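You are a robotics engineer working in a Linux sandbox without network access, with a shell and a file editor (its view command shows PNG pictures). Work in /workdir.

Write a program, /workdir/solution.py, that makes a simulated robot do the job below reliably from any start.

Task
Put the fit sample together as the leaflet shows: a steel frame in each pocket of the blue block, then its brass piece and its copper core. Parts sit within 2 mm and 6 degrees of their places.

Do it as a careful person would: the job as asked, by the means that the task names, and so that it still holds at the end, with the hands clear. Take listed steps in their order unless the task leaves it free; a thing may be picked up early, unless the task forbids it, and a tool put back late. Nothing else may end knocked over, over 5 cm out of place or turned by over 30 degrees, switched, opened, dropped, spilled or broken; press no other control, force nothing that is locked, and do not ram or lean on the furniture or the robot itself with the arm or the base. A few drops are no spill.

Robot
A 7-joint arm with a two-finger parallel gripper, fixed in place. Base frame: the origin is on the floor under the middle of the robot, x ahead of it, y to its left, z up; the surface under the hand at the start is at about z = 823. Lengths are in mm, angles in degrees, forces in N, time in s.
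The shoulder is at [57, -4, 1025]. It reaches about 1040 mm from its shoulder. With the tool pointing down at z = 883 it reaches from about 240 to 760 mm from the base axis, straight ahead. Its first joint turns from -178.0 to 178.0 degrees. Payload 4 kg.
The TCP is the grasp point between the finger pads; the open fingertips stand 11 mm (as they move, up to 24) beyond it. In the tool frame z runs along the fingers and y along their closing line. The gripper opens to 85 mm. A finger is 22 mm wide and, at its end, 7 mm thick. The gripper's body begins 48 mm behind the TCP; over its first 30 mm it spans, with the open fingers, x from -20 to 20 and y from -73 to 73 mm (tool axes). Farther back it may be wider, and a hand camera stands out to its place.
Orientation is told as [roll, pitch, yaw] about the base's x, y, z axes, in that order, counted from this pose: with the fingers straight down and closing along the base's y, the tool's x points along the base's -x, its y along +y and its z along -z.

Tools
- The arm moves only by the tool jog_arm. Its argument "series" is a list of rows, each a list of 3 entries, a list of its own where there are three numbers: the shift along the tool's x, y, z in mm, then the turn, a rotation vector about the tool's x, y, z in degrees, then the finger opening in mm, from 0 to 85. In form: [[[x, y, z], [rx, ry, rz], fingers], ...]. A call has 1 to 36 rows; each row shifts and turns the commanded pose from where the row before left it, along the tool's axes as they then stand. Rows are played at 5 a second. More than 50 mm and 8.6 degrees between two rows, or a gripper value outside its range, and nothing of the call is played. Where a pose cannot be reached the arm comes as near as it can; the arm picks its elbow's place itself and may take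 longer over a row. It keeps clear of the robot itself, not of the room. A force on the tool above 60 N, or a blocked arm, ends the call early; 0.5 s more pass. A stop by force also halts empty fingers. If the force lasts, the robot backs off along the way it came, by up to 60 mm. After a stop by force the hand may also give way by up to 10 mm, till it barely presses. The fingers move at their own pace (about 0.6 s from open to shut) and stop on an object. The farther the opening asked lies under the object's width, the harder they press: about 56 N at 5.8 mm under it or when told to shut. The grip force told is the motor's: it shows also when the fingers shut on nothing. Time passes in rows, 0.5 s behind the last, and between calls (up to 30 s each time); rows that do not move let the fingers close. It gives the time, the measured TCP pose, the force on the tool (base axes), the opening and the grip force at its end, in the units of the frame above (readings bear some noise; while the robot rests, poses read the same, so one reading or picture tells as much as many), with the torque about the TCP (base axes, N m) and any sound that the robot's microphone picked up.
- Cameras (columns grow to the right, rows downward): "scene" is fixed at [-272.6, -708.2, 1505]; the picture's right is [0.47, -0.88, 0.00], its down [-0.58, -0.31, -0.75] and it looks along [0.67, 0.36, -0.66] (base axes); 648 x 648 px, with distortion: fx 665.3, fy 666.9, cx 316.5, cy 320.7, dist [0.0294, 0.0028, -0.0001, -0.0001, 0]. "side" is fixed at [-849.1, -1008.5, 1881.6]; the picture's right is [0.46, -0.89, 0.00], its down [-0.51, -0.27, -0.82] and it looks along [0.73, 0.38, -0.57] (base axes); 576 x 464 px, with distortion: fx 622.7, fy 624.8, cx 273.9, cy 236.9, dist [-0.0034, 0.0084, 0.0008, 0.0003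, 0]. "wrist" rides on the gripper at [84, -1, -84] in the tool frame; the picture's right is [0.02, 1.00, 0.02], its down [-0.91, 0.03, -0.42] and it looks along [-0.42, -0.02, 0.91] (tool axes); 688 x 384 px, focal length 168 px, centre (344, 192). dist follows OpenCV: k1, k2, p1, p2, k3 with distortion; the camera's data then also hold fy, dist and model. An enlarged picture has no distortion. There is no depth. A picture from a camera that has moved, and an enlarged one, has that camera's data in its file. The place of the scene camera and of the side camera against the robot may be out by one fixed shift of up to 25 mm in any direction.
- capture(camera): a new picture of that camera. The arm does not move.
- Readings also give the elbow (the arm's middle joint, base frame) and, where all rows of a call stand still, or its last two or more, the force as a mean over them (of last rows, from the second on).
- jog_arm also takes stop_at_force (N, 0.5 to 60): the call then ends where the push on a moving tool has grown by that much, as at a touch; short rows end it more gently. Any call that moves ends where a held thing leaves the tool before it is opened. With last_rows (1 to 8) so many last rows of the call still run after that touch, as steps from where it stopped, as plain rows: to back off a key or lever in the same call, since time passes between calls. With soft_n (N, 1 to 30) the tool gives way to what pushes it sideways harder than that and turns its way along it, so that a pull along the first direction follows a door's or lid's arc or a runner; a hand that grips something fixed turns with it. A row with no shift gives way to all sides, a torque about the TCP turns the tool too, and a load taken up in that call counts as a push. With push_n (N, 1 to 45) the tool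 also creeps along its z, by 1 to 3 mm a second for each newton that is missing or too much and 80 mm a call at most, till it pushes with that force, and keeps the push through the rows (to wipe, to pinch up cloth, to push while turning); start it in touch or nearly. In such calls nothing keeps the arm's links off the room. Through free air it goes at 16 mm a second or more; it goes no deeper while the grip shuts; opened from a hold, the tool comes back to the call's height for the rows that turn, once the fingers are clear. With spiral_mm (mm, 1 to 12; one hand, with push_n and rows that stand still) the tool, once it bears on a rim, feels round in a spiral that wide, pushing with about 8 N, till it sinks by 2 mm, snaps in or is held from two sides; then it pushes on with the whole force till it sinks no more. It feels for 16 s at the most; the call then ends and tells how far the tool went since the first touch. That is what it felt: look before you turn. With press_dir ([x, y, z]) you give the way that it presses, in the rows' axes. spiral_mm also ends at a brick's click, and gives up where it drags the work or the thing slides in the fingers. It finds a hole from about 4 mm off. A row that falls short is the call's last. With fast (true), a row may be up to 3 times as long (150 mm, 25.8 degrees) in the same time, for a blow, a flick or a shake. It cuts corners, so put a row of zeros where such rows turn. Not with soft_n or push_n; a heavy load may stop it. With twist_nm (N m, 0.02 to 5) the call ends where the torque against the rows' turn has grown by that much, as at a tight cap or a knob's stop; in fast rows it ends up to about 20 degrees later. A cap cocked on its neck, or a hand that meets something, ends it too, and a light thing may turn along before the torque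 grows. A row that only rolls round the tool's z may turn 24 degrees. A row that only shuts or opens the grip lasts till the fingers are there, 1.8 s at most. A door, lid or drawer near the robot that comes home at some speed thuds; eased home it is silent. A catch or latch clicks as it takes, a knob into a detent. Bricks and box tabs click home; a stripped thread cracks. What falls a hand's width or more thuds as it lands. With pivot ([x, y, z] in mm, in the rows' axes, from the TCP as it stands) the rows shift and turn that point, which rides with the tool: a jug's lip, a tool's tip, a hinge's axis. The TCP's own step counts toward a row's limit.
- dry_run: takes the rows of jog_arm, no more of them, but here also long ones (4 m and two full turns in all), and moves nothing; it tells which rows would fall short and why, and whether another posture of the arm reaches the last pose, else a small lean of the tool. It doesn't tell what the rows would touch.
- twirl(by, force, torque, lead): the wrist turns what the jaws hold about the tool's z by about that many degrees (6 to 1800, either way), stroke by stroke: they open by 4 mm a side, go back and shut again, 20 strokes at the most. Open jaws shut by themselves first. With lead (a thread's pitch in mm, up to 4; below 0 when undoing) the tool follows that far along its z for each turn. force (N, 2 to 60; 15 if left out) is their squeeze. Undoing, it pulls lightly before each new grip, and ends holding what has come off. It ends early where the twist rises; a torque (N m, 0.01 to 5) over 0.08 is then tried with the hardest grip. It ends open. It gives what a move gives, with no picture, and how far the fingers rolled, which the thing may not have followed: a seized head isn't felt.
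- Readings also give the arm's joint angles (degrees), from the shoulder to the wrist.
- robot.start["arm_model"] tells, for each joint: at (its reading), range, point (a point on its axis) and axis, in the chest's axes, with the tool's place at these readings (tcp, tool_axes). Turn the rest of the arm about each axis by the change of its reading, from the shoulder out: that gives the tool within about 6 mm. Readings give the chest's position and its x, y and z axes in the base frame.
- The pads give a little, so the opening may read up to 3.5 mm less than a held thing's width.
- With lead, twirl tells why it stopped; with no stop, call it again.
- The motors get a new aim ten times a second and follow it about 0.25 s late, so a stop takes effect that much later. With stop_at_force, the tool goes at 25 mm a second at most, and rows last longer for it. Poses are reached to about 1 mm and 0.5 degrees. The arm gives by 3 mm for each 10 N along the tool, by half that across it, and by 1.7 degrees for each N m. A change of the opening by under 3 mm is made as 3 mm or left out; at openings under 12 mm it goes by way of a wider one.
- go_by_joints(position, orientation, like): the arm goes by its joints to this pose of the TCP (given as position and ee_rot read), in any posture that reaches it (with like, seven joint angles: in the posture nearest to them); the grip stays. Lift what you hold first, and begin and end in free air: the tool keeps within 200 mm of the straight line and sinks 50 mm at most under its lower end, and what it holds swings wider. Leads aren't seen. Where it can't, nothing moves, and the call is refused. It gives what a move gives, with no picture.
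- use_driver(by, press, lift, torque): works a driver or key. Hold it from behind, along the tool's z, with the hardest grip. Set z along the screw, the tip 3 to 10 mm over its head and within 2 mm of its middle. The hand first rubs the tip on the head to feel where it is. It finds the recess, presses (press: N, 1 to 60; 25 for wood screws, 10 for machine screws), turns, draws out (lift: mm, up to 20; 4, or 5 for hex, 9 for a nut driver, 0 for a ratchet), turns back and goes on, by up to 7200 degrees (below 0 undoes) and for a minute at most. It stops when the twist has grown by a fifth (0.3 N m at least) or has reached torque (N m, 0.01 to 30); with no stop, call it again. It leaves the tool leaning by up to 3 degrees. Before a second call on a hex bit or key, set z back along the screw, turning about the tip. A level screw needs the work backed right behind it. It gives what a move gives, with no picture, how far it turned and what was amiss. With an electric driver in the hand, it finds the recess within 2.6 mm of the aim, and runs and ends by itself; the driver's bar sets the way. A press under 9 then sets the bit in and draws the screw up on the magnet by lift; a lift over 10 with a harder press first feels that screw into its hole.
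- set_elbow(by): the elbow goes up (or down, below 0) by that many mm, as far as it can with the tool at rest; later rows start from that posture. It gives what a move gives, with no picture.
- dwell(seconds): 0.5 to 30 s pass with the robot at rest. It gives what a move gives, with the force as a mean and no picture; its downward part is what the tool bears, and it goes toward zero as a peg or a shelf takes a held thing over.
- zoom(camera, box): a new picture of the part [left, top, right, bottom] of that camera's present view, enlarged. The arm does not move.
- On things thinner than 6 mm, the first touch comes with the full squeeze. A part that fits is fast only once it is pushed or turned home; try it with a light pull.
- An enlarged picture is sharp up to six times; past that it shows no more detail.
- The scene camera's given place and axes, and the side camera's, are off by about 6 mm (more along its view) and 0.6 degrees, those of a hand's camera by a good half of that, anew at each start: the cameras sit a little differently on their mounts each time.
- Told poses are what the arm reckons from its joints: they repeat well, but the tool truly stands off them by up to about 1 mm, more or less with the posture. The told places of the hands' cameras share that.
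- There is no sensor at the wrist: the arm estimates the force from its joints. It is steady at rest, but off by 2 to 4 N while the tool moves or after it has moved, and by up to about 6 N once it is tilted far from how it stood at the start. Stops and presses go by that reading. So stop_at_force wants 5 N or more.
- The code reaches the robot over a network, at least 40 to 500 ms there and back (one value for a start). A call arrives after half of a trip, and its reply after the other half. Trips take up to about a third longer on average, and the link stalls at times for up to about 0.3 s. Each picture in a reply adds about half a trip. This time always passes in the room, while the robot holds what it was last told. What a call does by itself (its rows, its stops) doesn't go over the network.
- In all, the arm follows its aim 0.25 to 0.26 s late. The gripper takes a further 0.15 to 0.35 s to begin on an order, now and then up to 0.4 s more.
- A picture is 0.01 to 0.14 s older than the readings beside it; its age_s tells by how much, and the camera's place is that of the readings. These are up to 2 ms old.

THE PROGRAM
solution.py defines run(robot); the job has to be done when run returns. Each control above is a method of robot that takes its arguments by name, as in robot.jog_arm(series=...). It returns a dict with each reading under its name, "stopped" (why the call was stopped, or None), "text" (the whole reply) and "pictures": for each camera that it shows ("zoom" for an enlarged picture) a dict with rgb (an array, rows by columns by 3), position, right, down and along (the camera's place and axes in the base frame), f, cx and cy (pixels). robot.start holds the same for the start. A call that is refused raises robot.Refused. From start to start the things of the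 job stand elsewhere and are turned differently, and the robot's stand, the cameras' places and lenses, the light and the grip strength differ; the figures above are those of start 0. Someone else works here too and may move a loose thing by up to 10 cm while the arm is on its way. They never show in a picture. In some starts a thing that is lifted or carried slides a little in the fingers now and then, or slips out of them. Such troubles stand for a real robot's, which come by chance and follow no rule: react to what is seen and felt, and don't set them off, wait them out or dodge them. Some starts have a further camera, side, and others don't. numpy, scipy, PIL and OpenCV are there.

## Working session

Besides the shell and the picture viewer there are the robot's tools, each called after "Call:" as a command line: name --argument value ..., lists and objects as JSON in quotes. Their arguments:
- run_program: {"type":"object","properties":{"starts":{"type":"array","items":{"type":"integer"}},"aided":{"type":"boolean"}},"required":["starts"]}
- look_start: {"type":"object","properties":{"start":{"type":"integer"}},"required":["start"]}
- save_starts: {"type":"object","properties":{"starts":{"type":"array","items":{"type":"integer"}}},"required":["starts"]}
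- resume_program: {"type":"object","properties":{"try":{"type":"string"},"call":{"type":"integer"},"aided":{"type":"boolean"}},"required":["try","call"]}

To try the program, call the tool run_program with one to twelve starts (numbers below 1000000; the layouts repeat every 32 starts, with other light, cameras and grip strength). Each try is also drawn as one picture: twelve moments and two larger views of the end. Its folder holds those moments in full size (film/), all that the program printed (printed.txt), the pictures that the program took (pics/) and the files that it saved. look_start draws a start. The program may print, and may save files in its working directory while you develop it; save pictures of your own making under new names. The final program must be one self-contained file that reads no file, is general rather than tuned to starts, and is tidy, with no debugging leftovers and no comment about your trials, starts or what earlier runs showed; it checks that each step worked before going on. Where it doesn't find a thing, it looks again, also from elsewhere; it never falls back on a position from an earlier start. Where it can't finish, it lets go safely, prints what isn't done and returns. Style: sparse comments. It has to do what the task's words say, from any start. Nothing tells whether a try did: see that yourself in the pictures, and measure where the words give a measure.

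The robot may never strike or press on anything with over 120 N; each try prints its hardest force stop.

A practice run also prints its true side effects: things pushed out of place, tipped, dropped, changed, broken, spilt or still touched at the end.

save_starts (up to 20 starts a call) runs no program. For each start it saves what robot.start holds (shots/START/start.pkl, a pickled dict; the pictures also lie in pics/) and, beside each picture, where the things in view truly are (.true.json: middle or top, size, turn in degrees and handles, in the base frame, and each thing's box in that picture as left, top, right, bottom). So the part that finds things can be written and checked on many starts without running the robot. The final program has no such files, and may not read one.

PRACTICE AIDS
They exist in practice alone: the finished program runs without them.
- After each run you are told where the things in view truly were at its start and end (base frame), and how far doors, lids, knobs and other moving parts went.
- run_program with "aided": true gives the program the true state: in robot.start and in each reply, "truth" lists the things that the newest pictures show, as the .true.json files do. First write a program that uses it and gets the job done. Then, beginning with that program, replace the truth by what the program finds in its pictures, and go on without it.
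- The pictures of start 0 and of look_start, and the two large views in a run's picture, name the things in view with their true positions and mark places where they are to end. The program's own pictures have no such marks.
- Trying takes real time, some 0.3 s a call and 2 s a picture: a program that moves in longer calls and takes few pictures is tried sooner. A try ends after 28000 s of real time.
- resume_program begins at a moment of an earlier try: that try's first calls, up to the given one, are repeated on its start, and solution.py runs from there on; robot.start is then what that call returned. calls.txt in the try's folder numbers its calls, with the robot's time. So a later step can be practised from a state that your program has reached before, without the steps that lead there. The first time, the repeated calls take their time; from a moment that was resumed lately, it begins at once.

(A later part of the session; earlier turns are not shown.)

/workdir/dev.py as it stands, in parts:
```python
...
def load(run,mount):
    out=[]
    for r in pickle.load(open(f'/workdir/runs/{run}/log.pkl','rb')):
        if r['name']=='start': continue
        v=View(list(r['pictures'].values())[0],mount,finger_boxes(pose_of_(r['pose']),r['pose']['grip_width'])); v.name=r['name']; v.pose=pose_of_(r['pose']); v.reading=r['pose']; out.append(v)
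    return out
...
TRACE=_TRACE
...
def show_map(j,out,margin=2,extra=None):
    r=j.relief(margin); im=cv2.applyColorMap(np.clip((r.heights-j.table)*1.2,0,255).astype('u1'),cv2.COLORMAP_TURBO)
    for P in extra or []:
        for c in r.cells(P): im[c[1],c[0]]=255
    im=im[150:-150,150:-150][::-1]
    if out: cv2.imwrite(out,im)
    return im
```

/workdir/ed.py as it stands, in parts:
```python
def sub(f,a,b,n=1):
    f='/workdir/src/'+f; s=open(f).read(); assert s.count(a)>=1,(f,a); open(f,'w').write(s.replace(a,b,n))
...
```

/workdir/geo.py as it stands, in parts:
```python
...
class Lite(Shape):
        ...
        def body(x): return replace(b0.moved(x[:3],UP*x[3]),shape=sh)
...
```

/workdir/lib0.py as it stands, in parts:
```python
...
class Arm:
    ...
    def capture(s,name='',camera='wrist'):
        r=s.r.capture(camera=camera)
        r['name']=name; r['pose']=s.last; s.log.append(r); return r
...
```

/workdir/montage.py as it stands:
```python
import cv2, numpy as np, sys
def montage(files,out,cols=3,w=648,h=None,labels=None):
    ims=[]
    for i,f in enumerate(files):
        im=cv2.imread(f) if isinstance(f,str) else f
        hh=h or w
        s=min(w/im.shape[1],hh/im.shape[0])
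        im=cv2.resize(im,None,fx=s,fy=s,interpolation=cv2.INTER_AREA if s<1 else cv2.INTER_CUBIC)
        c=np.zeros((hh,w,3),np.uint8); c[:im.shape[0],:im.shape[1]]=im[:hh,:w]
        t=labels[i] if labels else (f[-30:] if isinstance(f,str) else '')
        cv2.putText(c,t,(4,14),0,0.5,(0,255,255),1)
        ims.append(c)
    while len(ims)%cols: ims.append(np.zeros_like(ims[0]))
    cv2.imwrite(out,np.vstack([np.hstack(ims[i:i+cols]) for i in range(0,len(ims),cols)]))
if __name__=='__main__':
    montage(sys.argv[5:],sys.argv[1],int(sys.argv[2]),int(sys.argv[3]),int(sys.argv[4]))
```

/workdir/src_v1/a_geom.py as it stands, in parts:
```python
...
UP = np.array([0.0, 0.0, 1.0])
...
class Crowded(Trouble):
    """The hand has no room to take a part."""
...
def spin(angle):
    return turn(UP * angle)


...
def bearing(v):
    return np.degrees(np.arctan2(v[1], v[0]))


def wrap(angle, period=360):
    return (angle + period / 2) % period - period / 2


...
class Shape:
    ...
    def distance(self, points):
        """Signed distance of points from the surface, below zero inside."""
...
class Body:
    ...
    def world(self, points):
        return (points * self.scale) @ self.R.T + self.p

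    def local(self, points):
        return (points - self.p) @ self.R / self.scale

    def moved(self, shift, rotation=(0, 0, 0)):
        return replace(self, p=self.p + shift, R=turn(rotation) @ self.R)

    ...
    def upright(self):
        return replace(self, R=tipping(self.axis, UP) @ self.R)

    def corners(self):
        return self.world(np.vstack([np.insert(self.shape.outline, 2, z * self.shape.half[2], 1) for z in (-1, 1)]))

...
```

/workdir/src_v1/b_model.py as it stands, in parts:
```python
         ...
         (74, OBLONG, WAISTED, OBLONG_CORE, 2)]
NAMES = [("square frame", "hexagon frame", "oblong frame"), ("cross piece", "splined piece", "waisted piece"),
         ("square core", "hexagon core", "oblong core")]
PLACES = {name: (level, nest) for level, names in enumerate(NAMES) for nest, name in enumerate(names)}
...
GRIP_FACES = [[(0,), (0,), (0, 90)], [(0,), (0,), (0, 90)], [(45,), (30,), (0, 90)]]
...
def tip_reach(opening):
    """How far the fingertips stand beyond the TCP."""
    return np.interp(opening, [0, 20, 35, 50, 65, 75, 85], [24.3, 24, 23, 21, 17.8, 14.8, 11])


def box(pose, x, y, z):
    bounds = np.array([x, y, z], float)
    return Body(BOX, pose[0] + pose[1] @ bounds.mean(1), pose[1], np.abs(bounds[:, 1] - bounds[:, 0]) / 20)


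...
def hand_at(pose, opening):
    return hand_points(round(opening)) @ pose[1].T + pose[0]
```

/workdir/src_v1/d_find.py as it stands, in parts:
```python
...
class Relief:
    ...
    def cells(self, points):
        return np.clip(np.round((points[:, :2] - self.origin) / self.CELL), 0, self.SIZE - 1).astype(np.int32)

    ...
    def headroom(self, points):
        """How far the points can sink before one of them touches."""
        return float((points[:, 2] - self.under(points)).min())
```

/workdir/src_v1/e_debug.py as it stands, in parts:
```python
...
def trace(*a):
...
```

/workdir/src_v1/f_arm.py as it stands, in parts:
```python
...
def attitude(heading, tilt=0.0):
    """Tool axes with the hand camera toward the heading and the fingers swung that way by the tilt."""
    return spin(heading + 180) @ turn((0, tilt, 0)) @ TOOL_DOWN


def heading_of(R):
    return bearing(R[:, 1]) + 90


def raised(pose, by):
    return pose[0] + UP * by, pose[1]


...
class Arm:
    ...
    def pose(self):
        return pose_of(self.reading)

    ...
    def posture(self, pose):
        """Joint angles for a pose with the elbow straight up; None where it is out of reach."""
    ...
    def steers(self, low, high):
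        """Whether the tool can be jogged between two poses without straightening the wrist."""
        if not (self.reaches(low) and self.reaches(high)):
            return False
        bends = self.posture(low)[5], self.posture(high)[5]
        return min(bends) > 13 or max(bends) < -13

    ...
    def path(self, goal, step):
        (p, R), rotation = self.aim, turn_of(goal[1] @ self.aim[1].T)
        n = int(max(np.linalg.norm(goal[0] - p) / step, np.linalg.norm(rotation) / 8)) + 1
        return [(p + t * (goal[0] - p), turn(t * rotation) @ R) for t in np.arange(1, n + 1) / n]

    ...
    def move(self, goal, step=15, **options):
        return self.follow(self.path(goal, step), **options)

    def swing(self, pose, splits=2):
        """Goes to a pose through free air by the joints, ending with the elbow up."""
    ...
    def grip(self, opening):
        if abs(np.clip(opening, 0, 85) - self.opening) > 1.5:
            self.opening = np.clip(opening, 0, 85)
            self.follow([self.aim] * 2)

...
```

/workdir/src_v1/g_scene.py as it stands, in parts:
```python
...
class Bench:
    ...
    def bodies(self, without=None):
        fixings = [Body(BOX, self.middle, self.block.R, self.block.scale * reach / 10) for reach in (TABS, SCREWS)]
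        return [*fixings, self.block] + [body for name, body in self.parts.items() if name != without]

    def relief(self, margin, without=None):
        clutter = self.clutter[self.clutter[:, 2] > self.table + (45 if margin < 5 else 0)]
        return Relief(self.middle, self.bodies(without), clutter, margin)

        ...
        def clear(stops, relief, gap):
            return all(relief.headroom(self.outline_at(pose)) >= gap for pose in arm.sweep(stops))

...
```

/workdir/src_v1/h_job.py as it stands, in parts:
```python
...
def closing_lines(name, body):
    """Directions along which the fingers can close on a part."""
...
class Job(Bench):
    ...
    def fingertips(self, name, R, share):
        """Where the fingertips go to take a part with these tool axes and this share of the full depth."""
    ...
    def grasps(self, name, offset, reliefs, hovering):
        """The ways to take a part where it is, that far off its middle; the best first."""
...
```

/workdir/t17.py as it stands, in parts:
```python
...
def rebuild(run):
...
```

```bash
cd /workdir && cat > t30.py <<'EOF'
from t17 import *
j,V,M,T=rebuild('027_start220')
name='square frame'
b=j.parts[name]; print(b.p, bearing(b.R[:,0]), j.arm.links, j.arm.shoulder, j.table)
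j.arm.reading=V[45].reading
j.parts[name]=b=replace(b,p=np.array([720,-651,b.p[2]]),R=spin(12))
reliefs=(j.relief(2,name),j.relief(7,name))
for heading in (12,-10,-33,-55,-78):
    row=[]
    for tilt in range(20,85,5):
        R=attitude(heading,tilt); pose=(j.fingertips(name,R,1)-tip_reach(48)*R[:,2],R); q=j.arm.posture(pose)
        row.append(f"{tilt}:{'S' if j.arm.steers(pose,raised(pose,45)) else '-'}{'' if q is None else (round(q[3]),round(q[5]))} h{reliefs[0].headroom(hand_at(pose,60)):.0f}")
    print(heading,' '.join(row))
cv2.imwrite('my/m220.png',show_map(j,None))
EOF
python t30.py
```

```text
[ 623.04 -641.19  682.36] -81.14361708923154 [420.83 314.49 309.5 ] [  59.9    0.1 1024.7] 671.6070374666784
12 20:- h10 25:- h9 30:- h9 35:- h8 40:- h8 45:- h8 50:- h7 55:- h7 60:- h6 65:- h6 70:- h6 75:- h-2 80:- h-18
-10 20:- h10 25:- h9 30:- h9 35:- h8 40:- h8 45:- h8 50:- h7 55:- h7 60:- h6 65:-(6, 45) h6 70:- h6 75:- h-2 80:- h-11
-33 20:- h10 25:- h9 30:- h9 35:- h8 40:-(15, 37) h8 45:S(29, 23) h8 50:S(37, 15) h7 55:S(43, 13) h7 60:S(46, -17) h6 65:S(48, -24) h6 70:S(48, -30) h6 75:S(46, -36) h-2 80:S(43, -42) h-11
-55 20:- h10 25:- h9 30:- h9 35:- h8 40:-(16, 36) h8 45:S(30, 22) h8 50:S(38, 14) h7 55:-(43, 12) h7 60:S(47, -17) h-55 65:S(48, -23) h-65 70:S(48, -30) h-75 75:S(46, -36) h-85 80:S(44, -42) h-95
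-78 20:- h10 25:- h9 30:- h9 35:- h8 40:- h-2 45:- h-22 50:- h-34 55:- h-52 60:-(12, 42) h-63 65:-(14, 42) h-76 70:-(12, 44) h-90 75:- h-104 80:- h-118
```

```bash
cd /workdir && cat moves.py; echo ----; cat ed.py; echo ----; cat chaos.py; echo ----; sed -n 1,140p src/h_job.py | grep -n "trace\|mark(" ; nproc; ls runs | tail -60 | tr '\n' ' '; cat verdict.py
```

```text
from dev import *
V,M,T=loadrun(sys.argv[1]); last={}
for i,v in enumerate(V):
    for n,t in v.truth.items():
        if len(sys.argv)>2 and n not in sys.argv[2:]: continue
        k=(t['centre'],t['yaw'],t['tilt'])
        if n in last and last[n]!=k: print(i,n,last[n],'->',k,'tcp',v.pose[0])
        last[n]=k
----
def sub(f,a,b,n=1):
    f='/workdir/src/'+f; s=open(f).read(); assert s.count(a)>=1,(f,a); open(f,'w').write(s.replace(a,b,n))
def between(f,a,b,new):
    f='/workdir/src/'+f; s=open(f).read(); i=s.index(a); j=s.index(b,i) if b else len(s); open(f,'w').write(s[:i]+new+s[j:])
A,B,C,D,F,G,H='a_geom.py','b_model.py','c_fit.py','d_find.py','f_arm.py','g_scene.py','h_job.py'
----


_deliver = Job.deliver


def _chaotic(self, name):
    if not hasattr(self, "rng"):
        self.rng = np.random.default_rng(int(abs(self.block.p[0]) * 1000))
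        self.victims = set(self.rng.choice(NAMES[2], 2, replace=False)) | {self.rng.choice(NAMES[1]), self.rng.choice(NAMES[0])}
    rng, arm = self.rng, self.arm
    if name in self.victims:
        self.victims.remove(name)
        for _ in range(200):
            t = min(1, rng.uniform(0, 1.25))
            p = arm.pose[0] * (1 - t) + t * self.goal(name, self.in_hand).p + rng.normal(0, 12, 3)
            p[2] = self.table
            pose = self.clear_over((p, attitude(arm.azimuth(p) + rng.uniform(-100, 100), rng.choice([0, 20, 60, 70]))), rng.uniform(10, 25))
            if arm.steers(pose, raised(pose, 80)) and pose[0][2] < self.table + 135:
                break
        self.travel(pose)
        trace("chaos", name, pose[0] - self.middle, self.in_hand.carried(ORIGIN, pose).lean)
        arm.grip(arm.width + 12)
        arm.move(raised(pose, 60))
        arm.grip(0)
        self.check_held()
    return _deliver(self, name)


Job.deliver = _chaotic
----
130:                trace("grasp", len(grasps), least, best.cost, best.width, best.opening, turn_of(attitude(heading_of(best.pose[1])).T @ best.pose[1]), self.arm.posture(best.pose))
137:                trace("stage", stand_up, len(grasps), grasp.cost, grasp.width, grasp.opening, turn_of(attitude(heading_of(grasp.pose[1])).T @ grasp.pose[1]), self.arm.posture(grasp.pose))
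2
021_start71 021_start76 021_start79 021_start82 021_start84 021_start86 021_start92 022_start68 022_start70 022_start73 022_start75 022_start77 022_start92 023_start101 023_start104 023_start106 023_start110 023_start112 023_start113 023_start115 023_start117 023_start119 023_start124 023_start127 023_start97 024_start130 024_start131 024_start134 024_start137 024_start139 024_start141 024_start152 024_start153 024_start154 024_start155 024_start157 024_start158 025_start200 025_start201 025_start202 025_start203 025_start204 025_start205 025_start206 025_start207 025_start208 025_start209 025_start210 025_start211 026_start212 026_start213 026_start214 026_start215 026_start216 026_start217 026_start218 026_start219 026_start220 026_start221 027_start220 # judges aided runs from the last truth; also checks that true clutter is covered by the height map
from dev import *
import re
for run in sorted(glob.glob('runs/'+sys.argv[1]+'*'),key=lambda d:int(re.findall(r'start(\d+)',d)[0])):
    j,V,M,T=offline(run[5:]); k=[i for i,t,b in M if t=='block'][-2]+1
    j.read_survey([V[k:k+8],V[k+8:k+16],V[k+16:k+25]]); r=j.relief(2); out=[]
    for n,t in T.items():
        if n in PLACES or n=='leaflet' or 'centre' not in t: continue
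        c=np.array(t['centre']); d=np.linalg.norm(c[:2]-j.middle[:2])
        out.append('%s d%.0f h%.0f map%+.0f'%(n,d,t['foot_top_z'][1]-j.table,r.under(c+lattice(*(np.array(t['size'][:2])/4),0,step=5)@spin(t['yaw']).T).min()-t['foot_top_z'][1]))
    print(run[5:],len(j.parts),'; '.join(out)); show_map(j,f'my/map_{run[5:]}.png',5,[j.solid[j.solid[:,2]>j.table+25]])
```

```bash
cd /workdir && timeout 500 python moves.py 2>&1 | tail -40
```

```text
Traceback (most recent call last):
  File "/workdir/moves.py", line 2, in <module>
    V,M,T=loadrun(sys.argv[1]); last={}
                  ~~~~~~~~^^^
IndexError: list index out of range
```

```bash
cd /workdir && sed -n 1,145p src/h_job.py
```

```text
# ---------------------------------------------------------------- the job

@dataclass
class Grasp:
    pose: tuple
    width: float
    opening: float
    cost: float


def closing_lines(name, body):
    """Directions along which the fingers can close on a part."""
    level, nest = PLACES[name]
    faces = [body.R @ spin(face + angle)[:, 0] for face in GRIP_FACES[level][nest]
             for angle in range(0, 360, 360 // body.shape.symmetry)]
    lines = [line for line in faces if abs(line[2]) < 0.45]
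    if not lines:
        lines = [way * unit(np.cross(body.axis, UP)) for way in (1, -1)]
    return lines + [way * body.axis for way in (1, -1) if body.lean > 70]


def extents(body, R):
    """How wide a part is between two fingers with these axes, and how long the faces are that they meet."""
    points = (body.world(body.shape.fine[0]) - body.p) @ R
    across = points @ unit(np.cross(body.axis @ R, (0, 1, 0)))
    width = np.ptp(points[np.abs(across) < 11, 1])
    return width, np.ptp(points[np.abs(points[:, 1]) > width / 2 - 1.2] @ unit(np.cross(R[2], (0, 1, 0))))


class Job(Bench):
    def __init__(self, robot):
        super().__init__(robot)
        self.missing, self.failed_grasps, self.area, self.last_support = set(), [], None, 0.0

    def goal(self, name, body):
        """The part as it is to sit in the block."""
        p = self.block.world(np.array([NESTS[PLACES[name][1]][0], 0, 0]))
        p[2] = self.block.top - POCKET * self.block.scale[2] + body.shape.half[2] * body.scale[2]
        return replace(body, p=p, R=self.block.R)

    def seat(self, name):
        level, nest = PLACES[name]
        return self.parts[NAMES[level - 1][nest]] if level else self.block

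    def fingertips(self, name, R, share):
        """Where the fingertips go to take a part with these tool axes and this share of the full depth."""
        body, dip = self.parts[name], 11 * abs(R[2, 0])
        if body.lean > 45:
            above = body.top - body.p[2]
            anchor, sink = body.p, min(9, body.p[2] - self.table - 2.5 - dip) - (1 - share) * min(above + 5, 14)
        else:
            sink = (GRIP_DEPTHS[PLACES[name][0]] * body.scale[2] * share - dip * 0.6) / 2
            anchor = body.p + body.axis * (body.shape.half[2] * body.scale[2] - sink)
        tips = anchor + np.append(np.clip(sink / -R[2, 2], 6, 14) * R[:2, 2], -sink)
        return tips - R[:, 1] * ((tips - anchor) @ R[:, 1])

    def grasps(self, name, offset, reliefs, hovering):
        """The ways to take a part where it is, that far off its middle; the best first."""
        arm, body, found = self.arm, self.parts[name], []
        for line, tilt in itertools.product(closing_lines(name, body), range(-35, 75, 5)):
            heading, options = bearing(line) + 90, []
            R = tipping(line * (1, 1, 0), line) @ attitude(heading, tilt)
            width, length = extents(body, R)
            if abs(offset) > length / 2 + 5:
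                continue
            for spare, share in itertools.product((16, 10, 6), (1, 0.7)):
                tips = self.fingertips(name, R, share) + offset * spin(heading)[:, 0]
                pose, opening = (tips - tip_reach(width) * R[:, 2], R), min(85, width + spare)
                points = np.vstack([hand_at(pose, opening), hand_at(pose, width)])
                if reliefs[0].headroom(points) > 1.5:
                    cost = abs(tilt) + 16 - spare + 60 * (1 - share) + 20 * (reliefs[1].headroom(points) < 2)
                    options.append(Grasp(pose, width, opening, cost + 60 * abs(line[2])))
            for grasp in sorted(options, key=lambda option: option.cost)[:1]:
                if arm.steers(grasp.pose, raised(grasp.pose, 45)):
                    change = hovering * min(25, 3 * arm.error(grasp.pose)[1])
                    failures = sum(max(apart(grasp.pose, failed.pose)) < 25 for failed in self.failed_grasps)
                    found.append(replace(grasp, cost=grasp.cost + arm.strain(grasp.pose) + change + 25 * failures))
        return sorted(found, key=lambda grasp: grasp.cost)

    def seatings(self, name, in_hand, width, reliefs):
        """Tool poses that have the held part in its place, with their costs."""
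        goal = self.goal(name, in_hand)
        over = turn((180 * (in_hand.R[2, 2] > 0), 0, 0))
        for angle in range(0, 360, 360 // goal.shape.symmetry) if in_hand.lean < 50 else ():
            R = goal.R @ spin(angle) @ over @ in_hand.R.T
            pose = goal.p - R @ in_hand.p, R
            points = np.vstack([hand_at(pose, min(85, width + 8)), hand_at(pose, width)])
            short, crowded = [max(0, 1.5 - relief.headroom(points)) for relief in reliefs]
            depth = self.seat(name).top - goal.foot
            if short < min(18, depth - 4) and self.arm.steers(raised(pose, short), raised(pose, depth + 20)):
                yield self.arm.strain(pose) + short + 20 * (crowded > short + 5), pose

    def free_spots(self, name):
        """Bare places among the things of the sample where the hand can easily take a part, the nearest first."""
        arm, relief = self.arm, self.relief(7, name)
        disc = np.vstack([repeated([(r, 0)], 24) for r in np.linspace(0, max(SHAPES[name].radius, 25) + 22, 6)])
        spots = []
        for spot in self.middle + lattice(360, 240, 0, step=30) @ self.block.R.T:
            regrip = spot + UP * 45, attitude(arm.azimuth(spot))
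            if (cv2.pointPolygonTest(self.area, tuple(spot[:2]), True) > -15 and arm.steers(regrip, raised(regrip, 45))
                    and relief.headroom(spot + np.insert(disc, 2, 1, 1)) > 0):
                spots.append(spot)
        near = self.parts[name].p if name in self.parts else arm.pose[0]
        return sorted(spots, key=lambda spot: np.linalg.norm(spot - near) + 1.2 * np.linalg.norm(spot - self.middle))

    def staging(self, in_hand, width, ups, spots, relief):
        """A tool pose that has the held part on one of the spots, with one of the given tool directions upward."""
        arm = self.arm
        for level in (tipping(up, UP) for up in ups if up[2] < -0.3):
            drop = in_hand.carried(ORIGIN, (np.zeros(3), level))
            for spot, side in itertools.product(spots, sorted(range(-120, 121, 40), key=abs)):
                R = spin(arm.azimuth(spot) + side - heading_of(level)) @ level
                pose = spot + UP * (drop.p[2] - drop.foot) - R @ in_hand.p, R
                if relief.headroom(hand_at(pose, min(85, width + 10))) > 1 and arm.steers(pose, raised(pose, 45)):
                    return pose
        return None

    def choose_grasp(self, name, to_seat, hovering=False):
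        """The best grasp that can seat the part, or else stand it up somewhere better, or else just move it there."""
        body, reliefs = self.parts[name], (self.relief(1 if hovering else 2, name), self.relief(7, name))
        grasps, least, best = [], 130, None
        for offset in (0, 6, -6, 11, -11, 16, -16):
            for grasp in self.grasps(name, offset, reliefs, hovering):
                grasps.append(grasp)
                if to_seat and grasp.cost < least:
                    for cost, _ in self.seatings(name, body.carried(grasp.pose, ORIGIN), grasp.width, reliefs):
                        if grasp.cost + cost < least:
                            least, best = grasp.cost + cost, grasp
            if best:
                trace("grasp", len(grasps), least, best.cost, best.width, best.opening, turn_of(attitude(heading_of(best.pose[1])).T @ best.pose[1]), self.arm.posture(best.pose))
                return best
        spots = self.free_spots(name)[:25]
        for stand_up, grasp in itertools.product((True, False), grasps):
            in_hand = body.carried(grasp.pose, ORIGIN)
            up = -in_hand.axis if stand_up else grasp.pose[1][2]
            if up[2] < -0.39 and self.staging(in_hand, grasp.width, [up], spots, reliefs[1]):
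                trace("stage", stand_up, len(grasps), grasp.cost, grasp.width, grasp.opening, turn_of(attitude(heading_of(grasp.pose[1])).T @ grasp.pose[1]), self.arm.posture(grasp.pose))
                return grasp
        raise Crowded(f"there is no room to take the {name}")

    def clear_over(self, pose, gap=17):
        return raised(pose, max(0, gap - self.relief(2).headroom(self.outline_at(pose))))

    def inspect(self, name, spread=3.0):
        """Looks at a loose part from where the hand is, and notes where exactly it is."""
```

```bash
cd /workdir && ls runs/*/log.pkl | wc -l; python - <<'EOF'
from dev import *
import re
# where did the other person put things, in the logged runs?
for d in sorted(glob.glob('runs/02[0-4]*/trace.txt')):
    run=d.split('/')[1]
    if not os.path.exists(f'runs/{run}/log.pkl'): continue
    L=pickle.load(open(f'runs/{run}/log.pkl','rb')); last={}; T={}; touched=set()
    for i,r in enumerate(L):
        for t in r.get('truth',[]):
            n=t['name']; T.setdefault(n,t)
            if n not in PLACES or 'centre' not in t or n in touched: continue
            c=np.array(t['centre'])
            if n in last and abs(c[2]-last[n][0][2])>1.5: touched.add(n); continue
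            if n in last and np.linalg.norm(c-last[n][0])>10:
                near=sorted((round(np.linalg.norm(np.array(o['centre'])[:2]-c[:2])),k) for k,o in T.items() if k!=n and 'centre' in o)[:1]
                print(run,n,i,'by',round(np.linalg.norm(c-last[n][0])),'turn',round(wrap(t['yaw']-last[n][1])),'radius',round(np.hypot(c[0]-58,c[1])),near); touched.add(n)
            last[n]=(c,t['yaw'])
print(T['leaflet'])
EOF
```

```text
117
020_start53 splined piece 63 by 52 turn 11 radius 570 [(129, 'large round billet')]
021_start79 square frame 38 by 53 turn 1 radius 305 [(60, 'waisted piece')]
022_start68 hexagon frame 44 by 80 turn 0 radius 803 [(216, 'hexagon core')]
023_start104 square frame 36 by 80 turn 1 radius 744 [(79, 'waisted piece')]
023_start113 waisted piece 57 by 75 turn -2 radius 622 [(58, 'cross piece')]
023_start119 oblong frame 50 by 63 turn 0 radius 672 [(96, 'hexagon core')]
024_start130 hexagon frame 44 by 64 turn 0 radius 483 [(77, 'hexagon core')]
024_start134 hexagon frame 44 by 87 turn 2 radius 529 [(107, 'square frame')]
024_start137 cross piece 38 by 51 turn 0 radius 637 [(71, 'hexagon core')]
024_start141 square frame 40 by 21 turn 0 radius 550 [(149, 'way oil bottle')]
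{'name': 'leaflet', 'centre': [537.0, -697.0, 780.0], 'size': [415.0, 192.0, 242.0], 'yaw': -132.0, 'tilt': 0, 'foot_top_z': [659.0, 901.0]}
```

```bash
cd /workdir && python - <<'EOF'
from ed import *
sub(H,'''def closing_lines(name, body):
    """Directions along which the fingers can close on a part."""''','''def face_lines(name, body):
    """Directions along which the fingers can close on two faces of a part."""''')
sub(H,'''def extents(body, R):''','''def corner_lines(name, body):
    """Directions midway between the faces of a part that stands upright."""
    level, nest = PLACES[name]
    step = 60 if body.shape.symmetry == 6 else 90
    angles = GRIP_FACES[level][nest][0] + np.arange(step / 2, 360, step)
    return [body.R @ spin(angle)[:, 0] for angle in angles if body.lean < 1]


def extents(body, R):''')
sub(H,'def grasps(self, name, offset, reliefs, hovering):','def grasps(self, name, lines, offset, reliefs, hovering):')
sub(H,'itertools.product(closing_lines(name, body), range(-35, 75, 5))','itertools.product(lines, range(-35, 75, 5))')
sub(H,'def choose_grasp(self, name, to_seat, hovering=False):','def best_grasp(self, name, lines, offsets, to_seat, hovering):')
sub(H,'''        for offset in (0, 6, -6, 11, -11, 16, -16):
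            for grasp in self.grasps(name, offset, reliefs, hovering):''','''        for offset in offsets:
            for grasp in self.grasps(name, lines, offset, reliefs, hovering):''')
sub(H,'''                return grasp
        raise Crowded(f"there is no room to take the {name}")
''','''                return grasp
        return None

    def choose_grasp(self, name, to_seat, hovering=False):
        for lines, offsets in (face_lines, (0, 6, -6, 11, -11, 16, -16)), (corner_lines, (0,)):
            grasp = self.best_grasp(name, lines(name, self.parts[name]), offsets, to_seat, hovering)
            if grasp:
                trace("by", lines.__name__)
                return grasp
        raise Crowded(f"there is no room to take the {name}")
''')
EOF
python build.py dev
cat > t31.py <<'EOF'
# random shifts of loose parts: how often is there no grasp?
from t17 import *
rng=np.random.default_rng(int(sys.argv[1])); count={}
runs=sorted(glob.glob('runs/02[347]_start*'))[int(sys.argv[1])::2]
for run in runs:
    j,V,M,T=rebuild(run[5:]); j.arm.reading=V[36].reading
    for n,b in j.parts.items():
        b=replace(b,scale=j.block.scale); j.parts[n]=b.moved(UP*(j.table-b.foot))
    things=[box((np.array(t['centre']),spin(t['yaw'])),*[(-s/2,s/2) for s in t['size']]) for n,t in T.items() if n not in PLACES and 'centre' in t]
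    for name in list(j.parts):
        b0=j.parts[name]
        for k in range(3):
            for _ in range(50):
                b=b0.moved(spin(rng.uniform(0,360))[:,0]*rng.uniform(50,100)); P=b.corners(); P[:,2]=j.table+12
                if all(o.shape.distance(o.local(P)).min()*o.scale[:2].min()>8 for o in j.bodies(name)+things) and j.block.shape.distance(j.block.local(b.p[None])*(1,1,0))[0]>25: break
            j.parts[name]=b; TRACE.clear()
            try: j.choose_grasp(name,True); how=TRACE[-1]+' '+TRACE[-2].split()[0]
            except Crowded: how='none'
            count[how]=count.get(how,0)+1
            if 'face' not in how:
                near=sorted((round(np.linalg.norm(np.array(o['centre'])[:2]-b.p[:2])),k) for k,o in T.items() if k!=name and 'centre' in o)[:2]
                print(run[5:],name,how,b.p[:2].round(),round(bearing(b.R[:,0])),'radius',round(np.linalg.norm((b.p-j.arm.shoulder)[:2])),'z',round(j.table),near,flush=True)
        j.parts[name]=b0
print(count)
EOF
(OMP_NUM_THREADS=1 python t31.py 0 > my/mc0.txt 2>&1 & OMP_NUM_THREADS=1 python t31.py 1 > my/mc1.txt 2>&1; wait); cat my/mc0.txt my/mc1.txt
```

```text
unused []
1564 lines
024_start130 cross piece none [ 447. -641.] -49 radius 749 z 616 [(156, 'square core'), (230, 'large round billet')]
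{'by face_lines grasp': 350, 'none': 1}
023_start124 splined piece by corner_lines grasp [ 447. -307.] -116 radius 494 z 671 [(100, 'large round billet'), (205, 'square core')]
024_start131 hexagon core none [ 299. -436.] -109 radius 497 z 634 [(98, 'large round billet'), (123, 'oblong core')]
{'by face_lines grasp': 322, 'by corner_lines grasp': 1, 'none': 1}
```

```bash
cd /workdir && cat > t32.py <<'EOF'
from t17 import *
ims=[]
for run,name,xy in (('024_start130','cross piece',(447,-641)),('024_start131','hexagon core',(299,-436))):
    j,V,M,T=rebuild(run); j.arm.reading=V[36].reading
    b=j.parts[name]; b=j.parts[name]=replace(b,p=np.array([*xy,b.p[2]]))
    print({n:(t['centre'],t['size'],t['yaw']) for n,t in T.items() if n not in PLACES})
    things=[box((np.array(t['centre']),spin(t['yaw'])),*[(-s/2,s/2) for s in t['size']]) for n,t in T.items() if n not in PLACES and 'centre' in t]
    r=j.relief(2,name); c=r.cells(b.p[None])[0]
    im=cv2.applyColorMap(np.clip((r.heights-j.table)*1.2,0,255).astype('u1'),cv2.COLORMAP_TURBO)
    for o in [b]+things:
        for q in r.cells(o.world(o.shape.fine[0])): im[q[1],q[0]]=255
    ims.append(cv2.resize(im[c[1]-150:c[1]+150,c[0]-150:c[0]+150][::-1],(600,600),interpolation=cv2.INTER_NEAREST))
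    reliefs=(j.relief(2,name),j.relief(7,name))
    for lines in face_lines,corner_lines:
        G=j.grasps(name,lines(name,b),0,reliefs,False); print(len(G),[(round(heading_of(g.pose[1])),round(g.cost)) for g in G[:10]])
cv2.imwrite('my/m32.png',np.hstack(ims))
EOF
python t32.py
```

```text
{'way oil bottle': ([388.0, -55.0, 708.0], [69.0, 69.0, 184.0], 106.0), 'filter carton': ([486.0, 96.0, 688.0], [96.0, 96.0, 144.0], -81.0), 'large round billet': ([218.0, -622.0, 683.0], [135.0, 135.0, 135.0], 162.0), 'leaflet': ([648.0, -504.0, 731.0], [386.0, 174.0, 230.0], -134.0), 'wire carton': ([930.0, -150.0, 636.0], [85.0, 85.0, 40.0], -119.0)}
0 []
0 []
{'large round billet': ([201.0, -430.0, 700.0], [129.0, 129.0, 129.0], -157.0), 'leaflet': ([617.0, -664.0, 744.0], [403.0, 189.0, 217.0], -129.0), 'mixing beaker': ([836.0, -347.0, 695.0], [77.0, 75.0, 120.0], -97.0), 'wire carton': ([354.0, -1010.0, 654.0], [91.0, 91.0, 37.0], -129.0)}
0 []
0 []
```

View /workdir/my/m32.png

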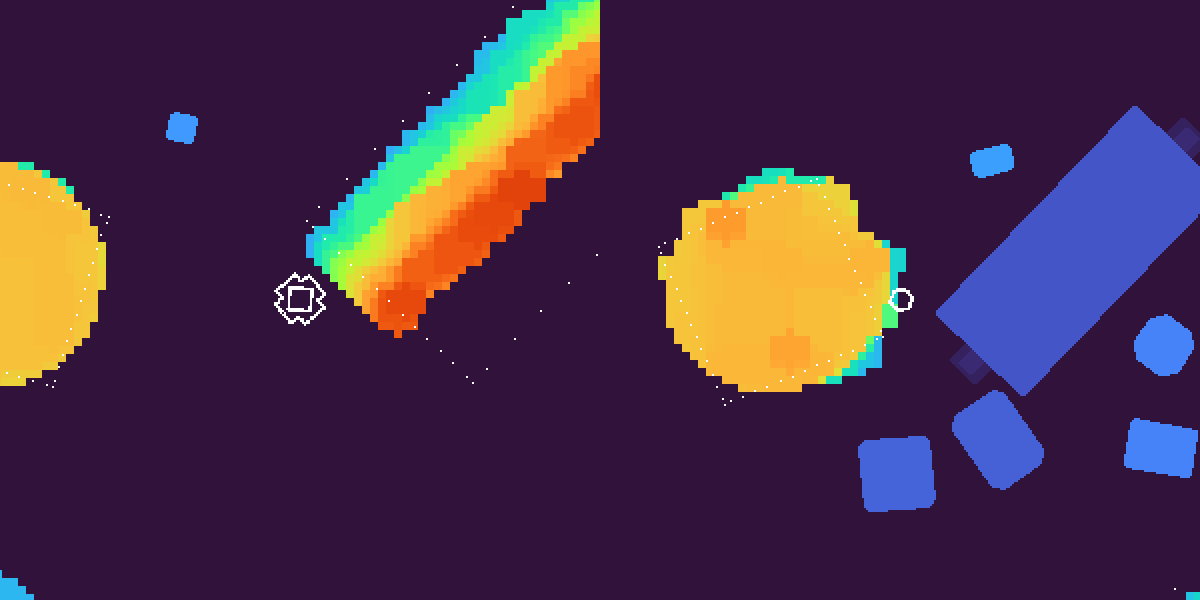

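```bash
cd /workdir && sed -n 76,90p runs/026_start220/calls.txt | tr '\n' ';'; python - <<'EOF'
import pickle, numpy as np
s=pickle.load(open('shots/28/start.pkl','rb'))
model={k:np.array(v).tolist() for k,v in s['arm_model'].items() if k in('point','tcp')}
open('resumed.py','w').write(f'''

_run = run


def run(robot):
    class Proxy:
        def __getattr__(self, k):
            return getattr(robot, k)
    proxy = Proxy()

    def fresh():
        reading = robot.dwell(seconds=0.5)
        pictures = {{c: robot.capture(camera=c)["pictures"][c] for c in ("scene", "wrist")}}
        proxy.start = dict(reading, arm_model={model}, pictures=pictures)
    fresh()
    arm = Arm(proxy)
    arm.move((arm.pose[0] + (-70, 70, 130), arm.pose[1]))
    arm.swing((np.array([430.0, -330, 940]), attitude(-40)))
    arm.grip(85)
    fresh()
    _run(proxy)
''')
open('corners.py','w').write('''

_choose = Job.choose_grasp


def _cornered(self, name, to_seat, hovering=False):
    used = self.__dict__.setdefault("used", set())
    grasp = name not in used and self.best_grasp(name, corner_lines(name, self.parts[name]), (0,), to_seat, hovering)
    if grasp:
        trace("by corner_lines")
    return grasp or _choose(self, name, to_seat, hovering)


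_take = Job.take


def _taken(self, name, grasp):
    self.used.add(name)
    _take(self, name, grasp)


Job.choose_grasp, Job.take = _cornered, _taken
''')
EOF
python build.py resumed
```

```text
76 149.9 s zoom;77 152.6 s go_by_joints;78 152.9 s zoom;79 155.9 s jog_arm;80 157.2 s go_by_joints;81 159.9 s go_by_joints;82 161.8 s go_by_joints;83 163.2 s go_by_joints;84 164.5 s dwell;85 164.8 s zoom;86 168.0 s jog_arm;87 172.5 s go_by_joints;88 172.8 s zoom;89 174.5 s go_by_joints;90 174.8 s zoom;unused []
1586 lines
```

Call:
resume_program --try "026_start220" --call 86 --aided true

```text
start 220: the program ran to its end; ended at 739 s after 342 calls; force stops 0; side effects: none; picture: runs/028_start220/film.png
truly, at the start (base frame, mm): square frame middle [623.0, -641.0, 683.0], turned 9.0 degrees; cross piece middle [698.0, -314.0, 689.0], turned 121.0 degrees; square core middle [611.0, -430.0, 694.0], turned 173.0 degrees; hexagon frame middle [541.0, -722.0, 683.0], turned 51.0 degrees; splined piece middle [519.0, -292.0, 689.0], turned -116.0 degrees; hexagon core middle [372.0, -508.0, 694.0], turned 54.0 degrees; oblong frame middle [462.0, -585.0, 683.0], turned -155.0 degrees; waisted piece middle [584.0, -480.0, 689.0], turned -134.0 degrees; oblong core middle [270.0, -455.0, 694.0], turned 10.0 degrees; large round billet middle [347.0, -308.0, 739.0], turned -80.0 degrees
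truly, at the end (base frame, mm): square frame middle [587.0, -371.0, 692.0], turned -43.0 degrees; cross piece middle [588.0, -371.0, 698.0], turned 47.0 degrees; square core middle [588.0, -371.0, 703.0], turned -133.0 degrees; hexagon frame middle [536.0, -426.0, 692.0], turned 107.0 degrees; splined piece middle [536.0, -427.0, 698.0], turned -133.0 degrees; hexagon core middle [536.0, -427.0, 703.0], turned 46.0 degrees; oblong frame middle [485.0, -480.0, 692.0], turned -133.0 degrees; waisted piece middle [485.0, -480.0, 698.0], turned -133.0 degrees; oblong core middle [485.0, -480.0, 703.0], turned 47.0 degrees; large round billet middle [347.0, -308.0, 739.0], turned -80.0 degrees; cutting gel tub middle [758.0, -463.0, 726.0], turned 56.0 degrees
All nine parts are seen in their places.
```

```bash
cd /workdir && python brief.py 028; grep -vE "^picture" runs/028_start220/trace.txt | grep -nE "^(by|grasp|stage|found|held|confirm|sits)" | cut -c1-200 | head -16; python moves.py 028_start220 "square frame" | head -5; python build.py corners
```

```text
028_start220 square frame: TROUBLE Trouble('the arm was stopped on its way')  stopped in row 4: the arm was blocked; the commanded pose i; splined piece: touch touch spiral
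63:grasp 5 80.96 53.28 69.02 85 [ 0. 45. -0.] [-48.26  87.11   0.    27.14 -26.66  24.05  35.35]
64:by corner_lines
73:grasp 5 81.37 53.70 69.02 85 [ 0. 45.  0.] [-48.24  87.12   0.    27.14 -26.75  24.07  35.48]
74:by corner_lines
90:held [ 0.02  0.23 -0.48] [-0.14  0.21  0.23] 0.81
106:held [0.04 0.36 0.53] [-0.05  0.78 -0.07] 0.85
118:held [-0.08 -0.4  -0.09] [0.02 0.12 0.04] 0.87
131:confirm [ 0.07 -0.17  0.1 ] 0.87
133:grasp 16 53.56 37.99 51.79 67.79 [ 0. 30. -0.] [-60.17  83.05   0.    26.44 -15.    43.13  29.22]
134:by face_lines
141:grasp 16 54.23 38.69 51.79 67.79 [ 0. 30.  0.] [-60.13  83.     0.    26.59 -14.99  43.02  29.16]
142:by face_lines
153:held [ 0.47 -0.02 -0.13] [-0.01 -0.2   0.01] 0.80
158:held [-0.32  0.15  0.34] [-0.01  0.06 -0.1 ] 0.81
164:held [-0.16  0.26 -0.79] [ 0.06 -0.05  0.02] 0.80
177:confirm [ 0.14  0.14 -0.2 ] 0.86
40 square frame ([720.0, -651.0, 683.0], 12.0, 0) -> ([717.0, -648.0, 687.0], 12.0, 1) tcp [ 710.6 -644.2  701.6]
41 square frame ([717.0, -648.0, 687.0], 12.0, 1) -> ([588.0, -371.0, 721.0], -43.0, 1) tcp [ 588.2 -363.7  736.7]
42 square frame ([588.0, -371.0, 721.0], -43.0, 1) -> ([588.0, -371.0, 709.0], -43.0, 0) tcp [ 587.3 -363.9  724.2]
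43 square frame ([588.0, -371.0, 709.0], -43.0, 0) -> ([587.0, -371.0, 692.0], -43.0, 0) tcp [ 588.2 -364.6  744.5]
NO ATTR __dict__ 1571
unused []
1586 lines
```

Call:
run_program --starts '[161,164,172,178]' --aided true

```text
start 161: the program ran to its end; ended at 457 s after 316 calls; force stops 0; side effects: none; picture: runs/029_start161/film.png
truly, at the start (base frame, mm): square frame middle [297.0, -256.0, 725.0], turned 138.0 degrees; cross piece middle [596.0, -314.0, 730.0], turned 118.0 degrees; square core middle [377.0, -549.0, 736.0], turned 25.0 degrees; hexagon frame middle [523.0, -334.0, 725.0], turned -34.0 degrees; splined piece middle [390.0, -466.0, 730.0], turned 167.0 degrees; hexagon core middle [181.0, -562.0, 736.0], turned 96.0 degrees; oblong frame middle [-8.0, -640.0, 725.0], turned -26.0 degrees; waisted piece middle [163.0, -409.0, 730.0], turned 52.0 degrees; oblong core middle [158.0, -480.0, 736.0], turned 97.0 degrees
truly, at the end (base frame, mm): square frame middle [395.0, -353.0, 734.0], turned 138.0 degrees; cross piece middle [395.0, -353.0, 740.0], turned 138.0 degrees; square core middle [396.0, -354.0, 746.0], turned 48.0 degrees; hexagon frame middle [345.0, -408.0, 734.0], turned -72.0 degrees; splined piece middle [345.0, -408.0, 740.0], turned 167.0 degrees; hexagon core middle [345.0, -408.0, 746.0], turned 108.0 degrees; oblong frame middle [295.0, -463.0, 734.0], turned 47.0 degrees; waisted piece middle [295.0, -463.0, 740.0], turned 47.0 degrees; oblong core middle [295.0, -463.0, 746.0], turned 47.0 degrees; leaflet middle [561.0, -618.0, 823.0], turned -138.0 degrees
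All nine parts are seen in their places.

start 164: the program ran to its end; ended at 485 s after 343 calls; force stops 0; side effects: none; picture: runs/029_start164/film.png
truly, at the start (base frame, mm): square frame middle [152.0, -782.0, 668.0], turned 137.0 degrees; cross piece middle [488.0, -371.0, 673.0], turned -125.0 degrees; square core middle [224.0, -614.0, 679.0], turned 62.0 degrees; hexagon frame middle [539.0, -539.0, 668.0], turned 58.0 degrees; splined piece middle [596.0, -187.0, 673.0], turned 99.0 degrees; hexagon core middle [393.0, -693.0, 679.0], turned -17.0 degrees; oblong frame middle [134.0, -528.0, 668.0], turned 128.0 degrees; waisted piece middle [105.0, -614.0, 673.0], turned 122.0 degrees; oblong core middle [254.0, -504.0, 679.0], turned 57.0 degrees; mixing beaker middle [291.0, -296.0, 717.0], turned -20.0 degrees
truly, at the end (base frame, mm): square frame middle [426.0, -495.0, 677.0], turned 133.0 degrees; cross piece middle [427.0, -495.0, 682.0], turned -137.0 degrees; square core middle [427.0, -495.0, 687.0], turned 133.0 degrees; hexagon frame middle [372.0, -546.0, 677.0], turned 103.0 degrees; splined piece middle [373.0, -546.0, 682.0], turned 43.0 degrees; hexagon core middle [373.0, -546.0, 687.0], turned -16.0 degrees; oblong frame middle [320.0, -596.0, 677.0], turned -137.0 degrees; waisted piece middle [320.0, -596.0, 682.0], turned -137.0 degrees; oblong core middle [320.0, -596.0, 687.0], turned 43.0 degrees; mixing beaker middle [291.0, -296.0, 717.0], turned -20.0 degrees; leaflet middle [566.0, -851.0, 778.0], turned -153.0 degrees
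All nine parts are seen in their places.

start 172: the program ran to its end; ended at 432 s after 294 calls; force stops 0; side effects: none; picture: runs/029_start172/film.png
truly, at the start (base frame, mm): square frame middle [256.0, -342.0, 920.0], turned 118.0 degrees; cross piece middle [516.0, -272.0, 927.0], turned -80.0 degrees; square core middle [569.0, -368.0, 934.0], turned 5.0 degrees; hexagon frame middle [67.0, -486.0, 920.0], turned -31.0 degrees; splined piece middle [374.0, -650.0, 927.0], turned -109.0 degrees; hexagon core middle [598.0, -419.0, 934.0], turned -177.0 degrees; oblong frame middle [454.0, -89.0, 920.0], turned 60.0 degrees; waisted piece middle [592.0, -303.0, 927.0], turned 115.0 degrees; oblong core middle [470.0, -474.0, 934.0], turned -72.0 degrees
truly, at the end (base frame, mm): square frame middle [447.0, -336.0, 932.0], turned 133.0 degrees; cross piece middle [447.0, -336.0, 939.0], turned -47.0 degrees; square core middle [446.0, -336.0, 947.0], turned -47.0 degrees; hexagon frame middle [389.0, -390.0, 932.0], turned -17.0 degrees; splined piece middle [389.0, -390.0, 939.0], turned -137.0 degrees; hexagon core middle [389.0, -390.0, 947.0], turned 163.0 degrees; oblong frame middle [333.0, -443.0, 932.0], turned 43.0 degrees; waisted piece middle [333.0, -443.0, 939.0], turned -137.0 degrees; oblong core middle [333.0, -443.0, 947.0], turned -136.0 degrees; leaflet middle [590.0, -696.0, 1065.0], turned -138.0 degrees; filter carton middle [709.0, -109.0, 983.0], turned -75.0 degrees
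All nine parts are seen in their places.

start 178: the program ran to its end; ended at 522 s after 305 calls; force stops 0; side effects: none; picture: runs/029_start178/film.png
truly, at the start (base frame, mm): square frame middle [607.0, -409.0, 715.0], turned -125.0 degrees; cross piece middle [495.0, -489.0, 721.0], turned -156.0 degrees; square core middle [437.0, -574.0, 727.0], turned -45.0 degrees; hexagon frame middle [318.0, -612.0, 715.0], turned 93.0 degrees; splined piece middle [549.0, -111.0, 721.0], turned 134.0 degrees; hexagon core middle [384.0, -240.0, 727.0], turned -88.0 degrees; oblong frame middle [232.0, -253.0, 715.0], turned 149.0 degrees; waisted piece middle [360.0, -178.0, 721.0], turned -170.0 degrees; oblong core middle [548.0, 1.0, 727.0], turned 36.0 degrees
truly, at the end (base frame, mm): square frame middle [473.0, -255.0, 725.0], turned -128.0 degrees; cross piece middle [473.0, -256.0, 730.0], turned -127.0 degrees; square core middle [473.0, -256.0, 736.0], turned 52.0 degrees; hexagon frame middle [428.0, -315.0, 725.0], turned 112.0 degrees; splined piece middle [428.0, -315.0, 730.0], turned 112.0 degrees; hexagon core middle [428.0, -315.0, 736.0], turned -67.0 degrees; oblong frame middle [384.0, -372.0, 725.0], turned -127.0 degrees; waisted piece middle [384.0, -372.0, 730.0], turned -127.0 degrees; oblong core middle [384.0, -372.0, 736.0], turned 54.0 degrees; leaflet middle [705.0, -581.0, 831.0], turned -131.0 degrees
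All nine parts are seen in their places.
```

```bash
cd /workdir && python brief.py 029; grep -c "by corner" runs/029*/trace.txt; sed -n 60,108p runs/028_start220/trace.txt | cut -c1-330; sed -n 84,100p runs/028_start220/calls.txt | tr '\n' ';'
```

```text
029_start161 
029_start164 
029_start172 
029_start178 
runs/029_start161/trace.txt:18
runs/029_start164/trace.txt:18
runs/029_start172/trace.txt:18
runs/029_start178/trace.txt:18
picture 23
move [ 285.87 -621.3  1001.26] [-0.17  0.   -0.16] 0.09 t268.3 F[-2.4, -0.7, 0.1] T[0.0, -0.16, 0.06] w85.2 g0.1 q[-70, 32, 0, 78, 1, 42, -1]  
picture 24
move [ 385.42 -575.42 1001.26] [ 0.48  0.52 -0.46] 0.11 t270.3 F[-3.3, -0.5, 0.3] T[-0.13, -0.34, 0.28] w85.2 g0.1 q[-60, 32, 1, 79, 0, 42, 0]  
picture 25
move [ 476.02 -513.71 1001.26] [-0.62 -0.29 -0.06] 0.20 t272.8 F[-3.3, -0.8, -1.5] T[0.06, -0.36, 0.08] w85.2 g0.1 q[-52, 32, -1, 78, 1, 42, -1]  
picture 26
move [ 555.18 -437.88 1001.26] [-0.08  0.18  0.34] 0.22 t275.0 F[-4.0, -2.2, -1.0] T[0.2, -0.67, 0.19] w85.2 g0.1 q[-41, 32, 0, 78, 0, 42, 0]  
picture 27
move [ 620.71 -350.02 1001.26] [-0.71 -0.08 -0.26] 0.21 t276.9 F[-2.1, -1.6, 0.1] T[0.11, -0.25, -0.17] w85.2 g0.0 q[-32, 32, 0, 78, 0, 42, 0]  
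picture 28
move [ 670.83 -252.53 1001.26] [-0.63 -0.17  0.54] 0.11 t279.0 F[-1.6, -1.7, -1.1] T[0.12, -0.21, -0.14] w85.2 g0.0 q[-22, 32, 0, 79, 0, 42, 0]  
picture 29
move [ 704.14 -148.1  1001.26] [-1.04 -0.6  -0.16] 0.13 t280.9 F[-2.3, -0.9, -0.5] T[0.02, -0.21, 0.06] w85.2 g0.0 q[-13, 32, 1, 79, -1, 42, 0]  
picture 30
move [ 719.74  -39.6  1001.26] [-0.34 -0.1   0.24] 0.18 t282.8 F[-1.4, -1.0, -0.2] T[0.22, -0.11, -0.14] w85.2 g0.0 q[-4, 32, -1, 78, 1, 42, -1]  
picture 31
block [ 535.55 -426.73  686.7 ] [1.   1.   0.87] [-0.65 -1.74 -3.13 -0.08  0.   -0.05] 672.31 0.76
spot oblong frame 0.71 0.75 [ 462.33 -585.43  682.87]
spot oblong core 0.69 0.62 [ 270.77 -455.82  694.47]
spot waisted piece 0.68 0.64 [ 583.62 -480.36  689.05]
spot square frame 0.63 0.63 [ 719.68 -651.75  683.64]
spot hexagon frame 0.63 0.61 [ 540.39 -722.58  682.9 ]
spot square core 0.63 0.56 [ 610.72 -430.12  694.3 ]
spot hexagon core 0.61 0.73 [ 371.98 -509.09  694.46]
spot cross piece 0.59 0.61 [ 698.   -314.82  688.86]
spot splined piece 0.57 0.56 [ 518.93 -291.93  688.77]
move [ 448.81 -342.52  876.7 ] [-0.21 -0.68  0.  ] 0.18 t312.0 F[-0.4, -0.2, 0.0] T[-0.26, 0.23, -0.22] w85.2 g0.0 q[-41, 26, 0, 119, 0, 5, -1]  
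picture 32
move [ 473.72 -459.91  756.7 ] [ 0.18 -0.39 -0.3 ] 0.23 t318.8 F[-1.4, -0.7, 0.3] T[-0.05, -0.16, 0.06] w85.2 g0.0 q[-59, 58, -2, 71, -23, 52, 101]  
picture 33
move [ 520.75 -474.31  756.7 ] [0.25 0.11 0.1 ] 0.14 t321.7 F[-3.4, 0.4, -0.1] T[-0.2, -0.31, -0.09] w85.2 g0.0 q[-46, 64, -1, 52, 1, 63, 118]  
picture 34
move [ 514.58 -401.53  756.7 ] [0.42 0.03 0.1 ] 0.15 t329.2 F[-1.5, -1.5, 0.5] T[0.24, -0.39, -0.09] w85.2 g0.1 q[-41, 65, 2, 52, -2, 73, 1]  
picture 35
move [ 584.93 -415.56  756.7 ] [0.17 0.06 0.  ] 0.22 t336.7 F[-2.6, -1.6, -0.8] T[0.26, -0.43, 0.0] w85.2 g0.1 q[-38, 66, 2, 48, -2, 66, -118]  
picture 36
move [ 570.6  -365.17  756.7 ] [-0.3  -0.33  0.  ] 0.19 t339.7 F[-0.6, -1.7, -1.2] T[0.24, -0.05, -0.04] w85.2 g0.0 q[-26, 59, 0, 68, 25, 54, -101]  
picture 37
block [ 535.46 -426.6   686.47] [1.  1.  0.9] [-0.22 -1.3  -3.16 -0.03 -0.09 -0.03] 671.57 0.74
===== square frame
grasp 5 80.96 53.28 69.02 85 [ 0. 45. -0.] [-48.26  87.11   0.    27.14 -26.66  24.05  35.35]
by corner_lines
move [ 574.37 -368.41  812.15] [0.43 0.21 0.25] 0.22 t344.1 F[-1.9, -1.3, -2.7] T[0.1, -0.12, -0.01] w85.2 g0.1 q[-26, 55, 0, 65, 23, 60, -98]  
move [ 574.37 -368.41  867.6 ] [-0.07  0.31  0.3 ] 0.15 t345.5 F[-1.4, -1.3, -0.7] T[0.16, -0.33, -0.12] w85.2 g0.0 q[-26, 51, 0, 63, 22, 66, -95]  
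move [ 717.13 -651.26  867.6 ] [ 0.07 -0.04 -0.3 ] 0.19 t352.8 F[-1.6, 0.2, 0.6] T[-0.18, -0.01, -0.02] w85.2 g0.0 q[-49, 73, -1, 28, -17, 36, 25]  
move [ 717.13 -651.26  797.6 ] [ 0.37 -0.84  1.4 ] 0.19 t354.8 F[-1.8, 0.4, 0.0] T[-0.14, -0.02, -0.2] w85.2 g0.0 q[-49, 78, -3, 29, -18, 30, 28]  
dwell [ 717.13 -651.26  797.6 ] [ 0.37 -0.74  1.1 ] 0.19 t356.2 F[-1.8, 0.3, -0.1] T[-0.14, -0.02, -0.2] w85.2 g0.1 q[-49, 78, -3, 29, -18, 30, 28]  {'mean force': [-1.78, 0.38, -0.07]}
move [ 713.58 -647.74  727.6 ] [ 1.92 -1.76  6.5 ] 0.60 t357.4 F[-1.1, -0.6, 0.6] T[-0.05, 0.04, 0.1] w85.2 g0.0 q[-49, 84, -1, 29, -25, 25, 34]  
84 164.5 s dwell;85 164.8 s zoom;86 168.0 s jog_arm;87 169.3 s dwell;88 169.6 s capture;89 170.1 s capture;90 173.3 s jog_arm;91 178.1 s go_by_joints;92 179.7 s jog_arm;93 181.0 s dwell;94 181.4 s capture;95 181.9 s capture;96 183.6 s jog_arm;97 190.0 s go_by_joints;98 190.3 s zoom;99 202.1 s go_by_joints;100 202.4 s zoom;
```

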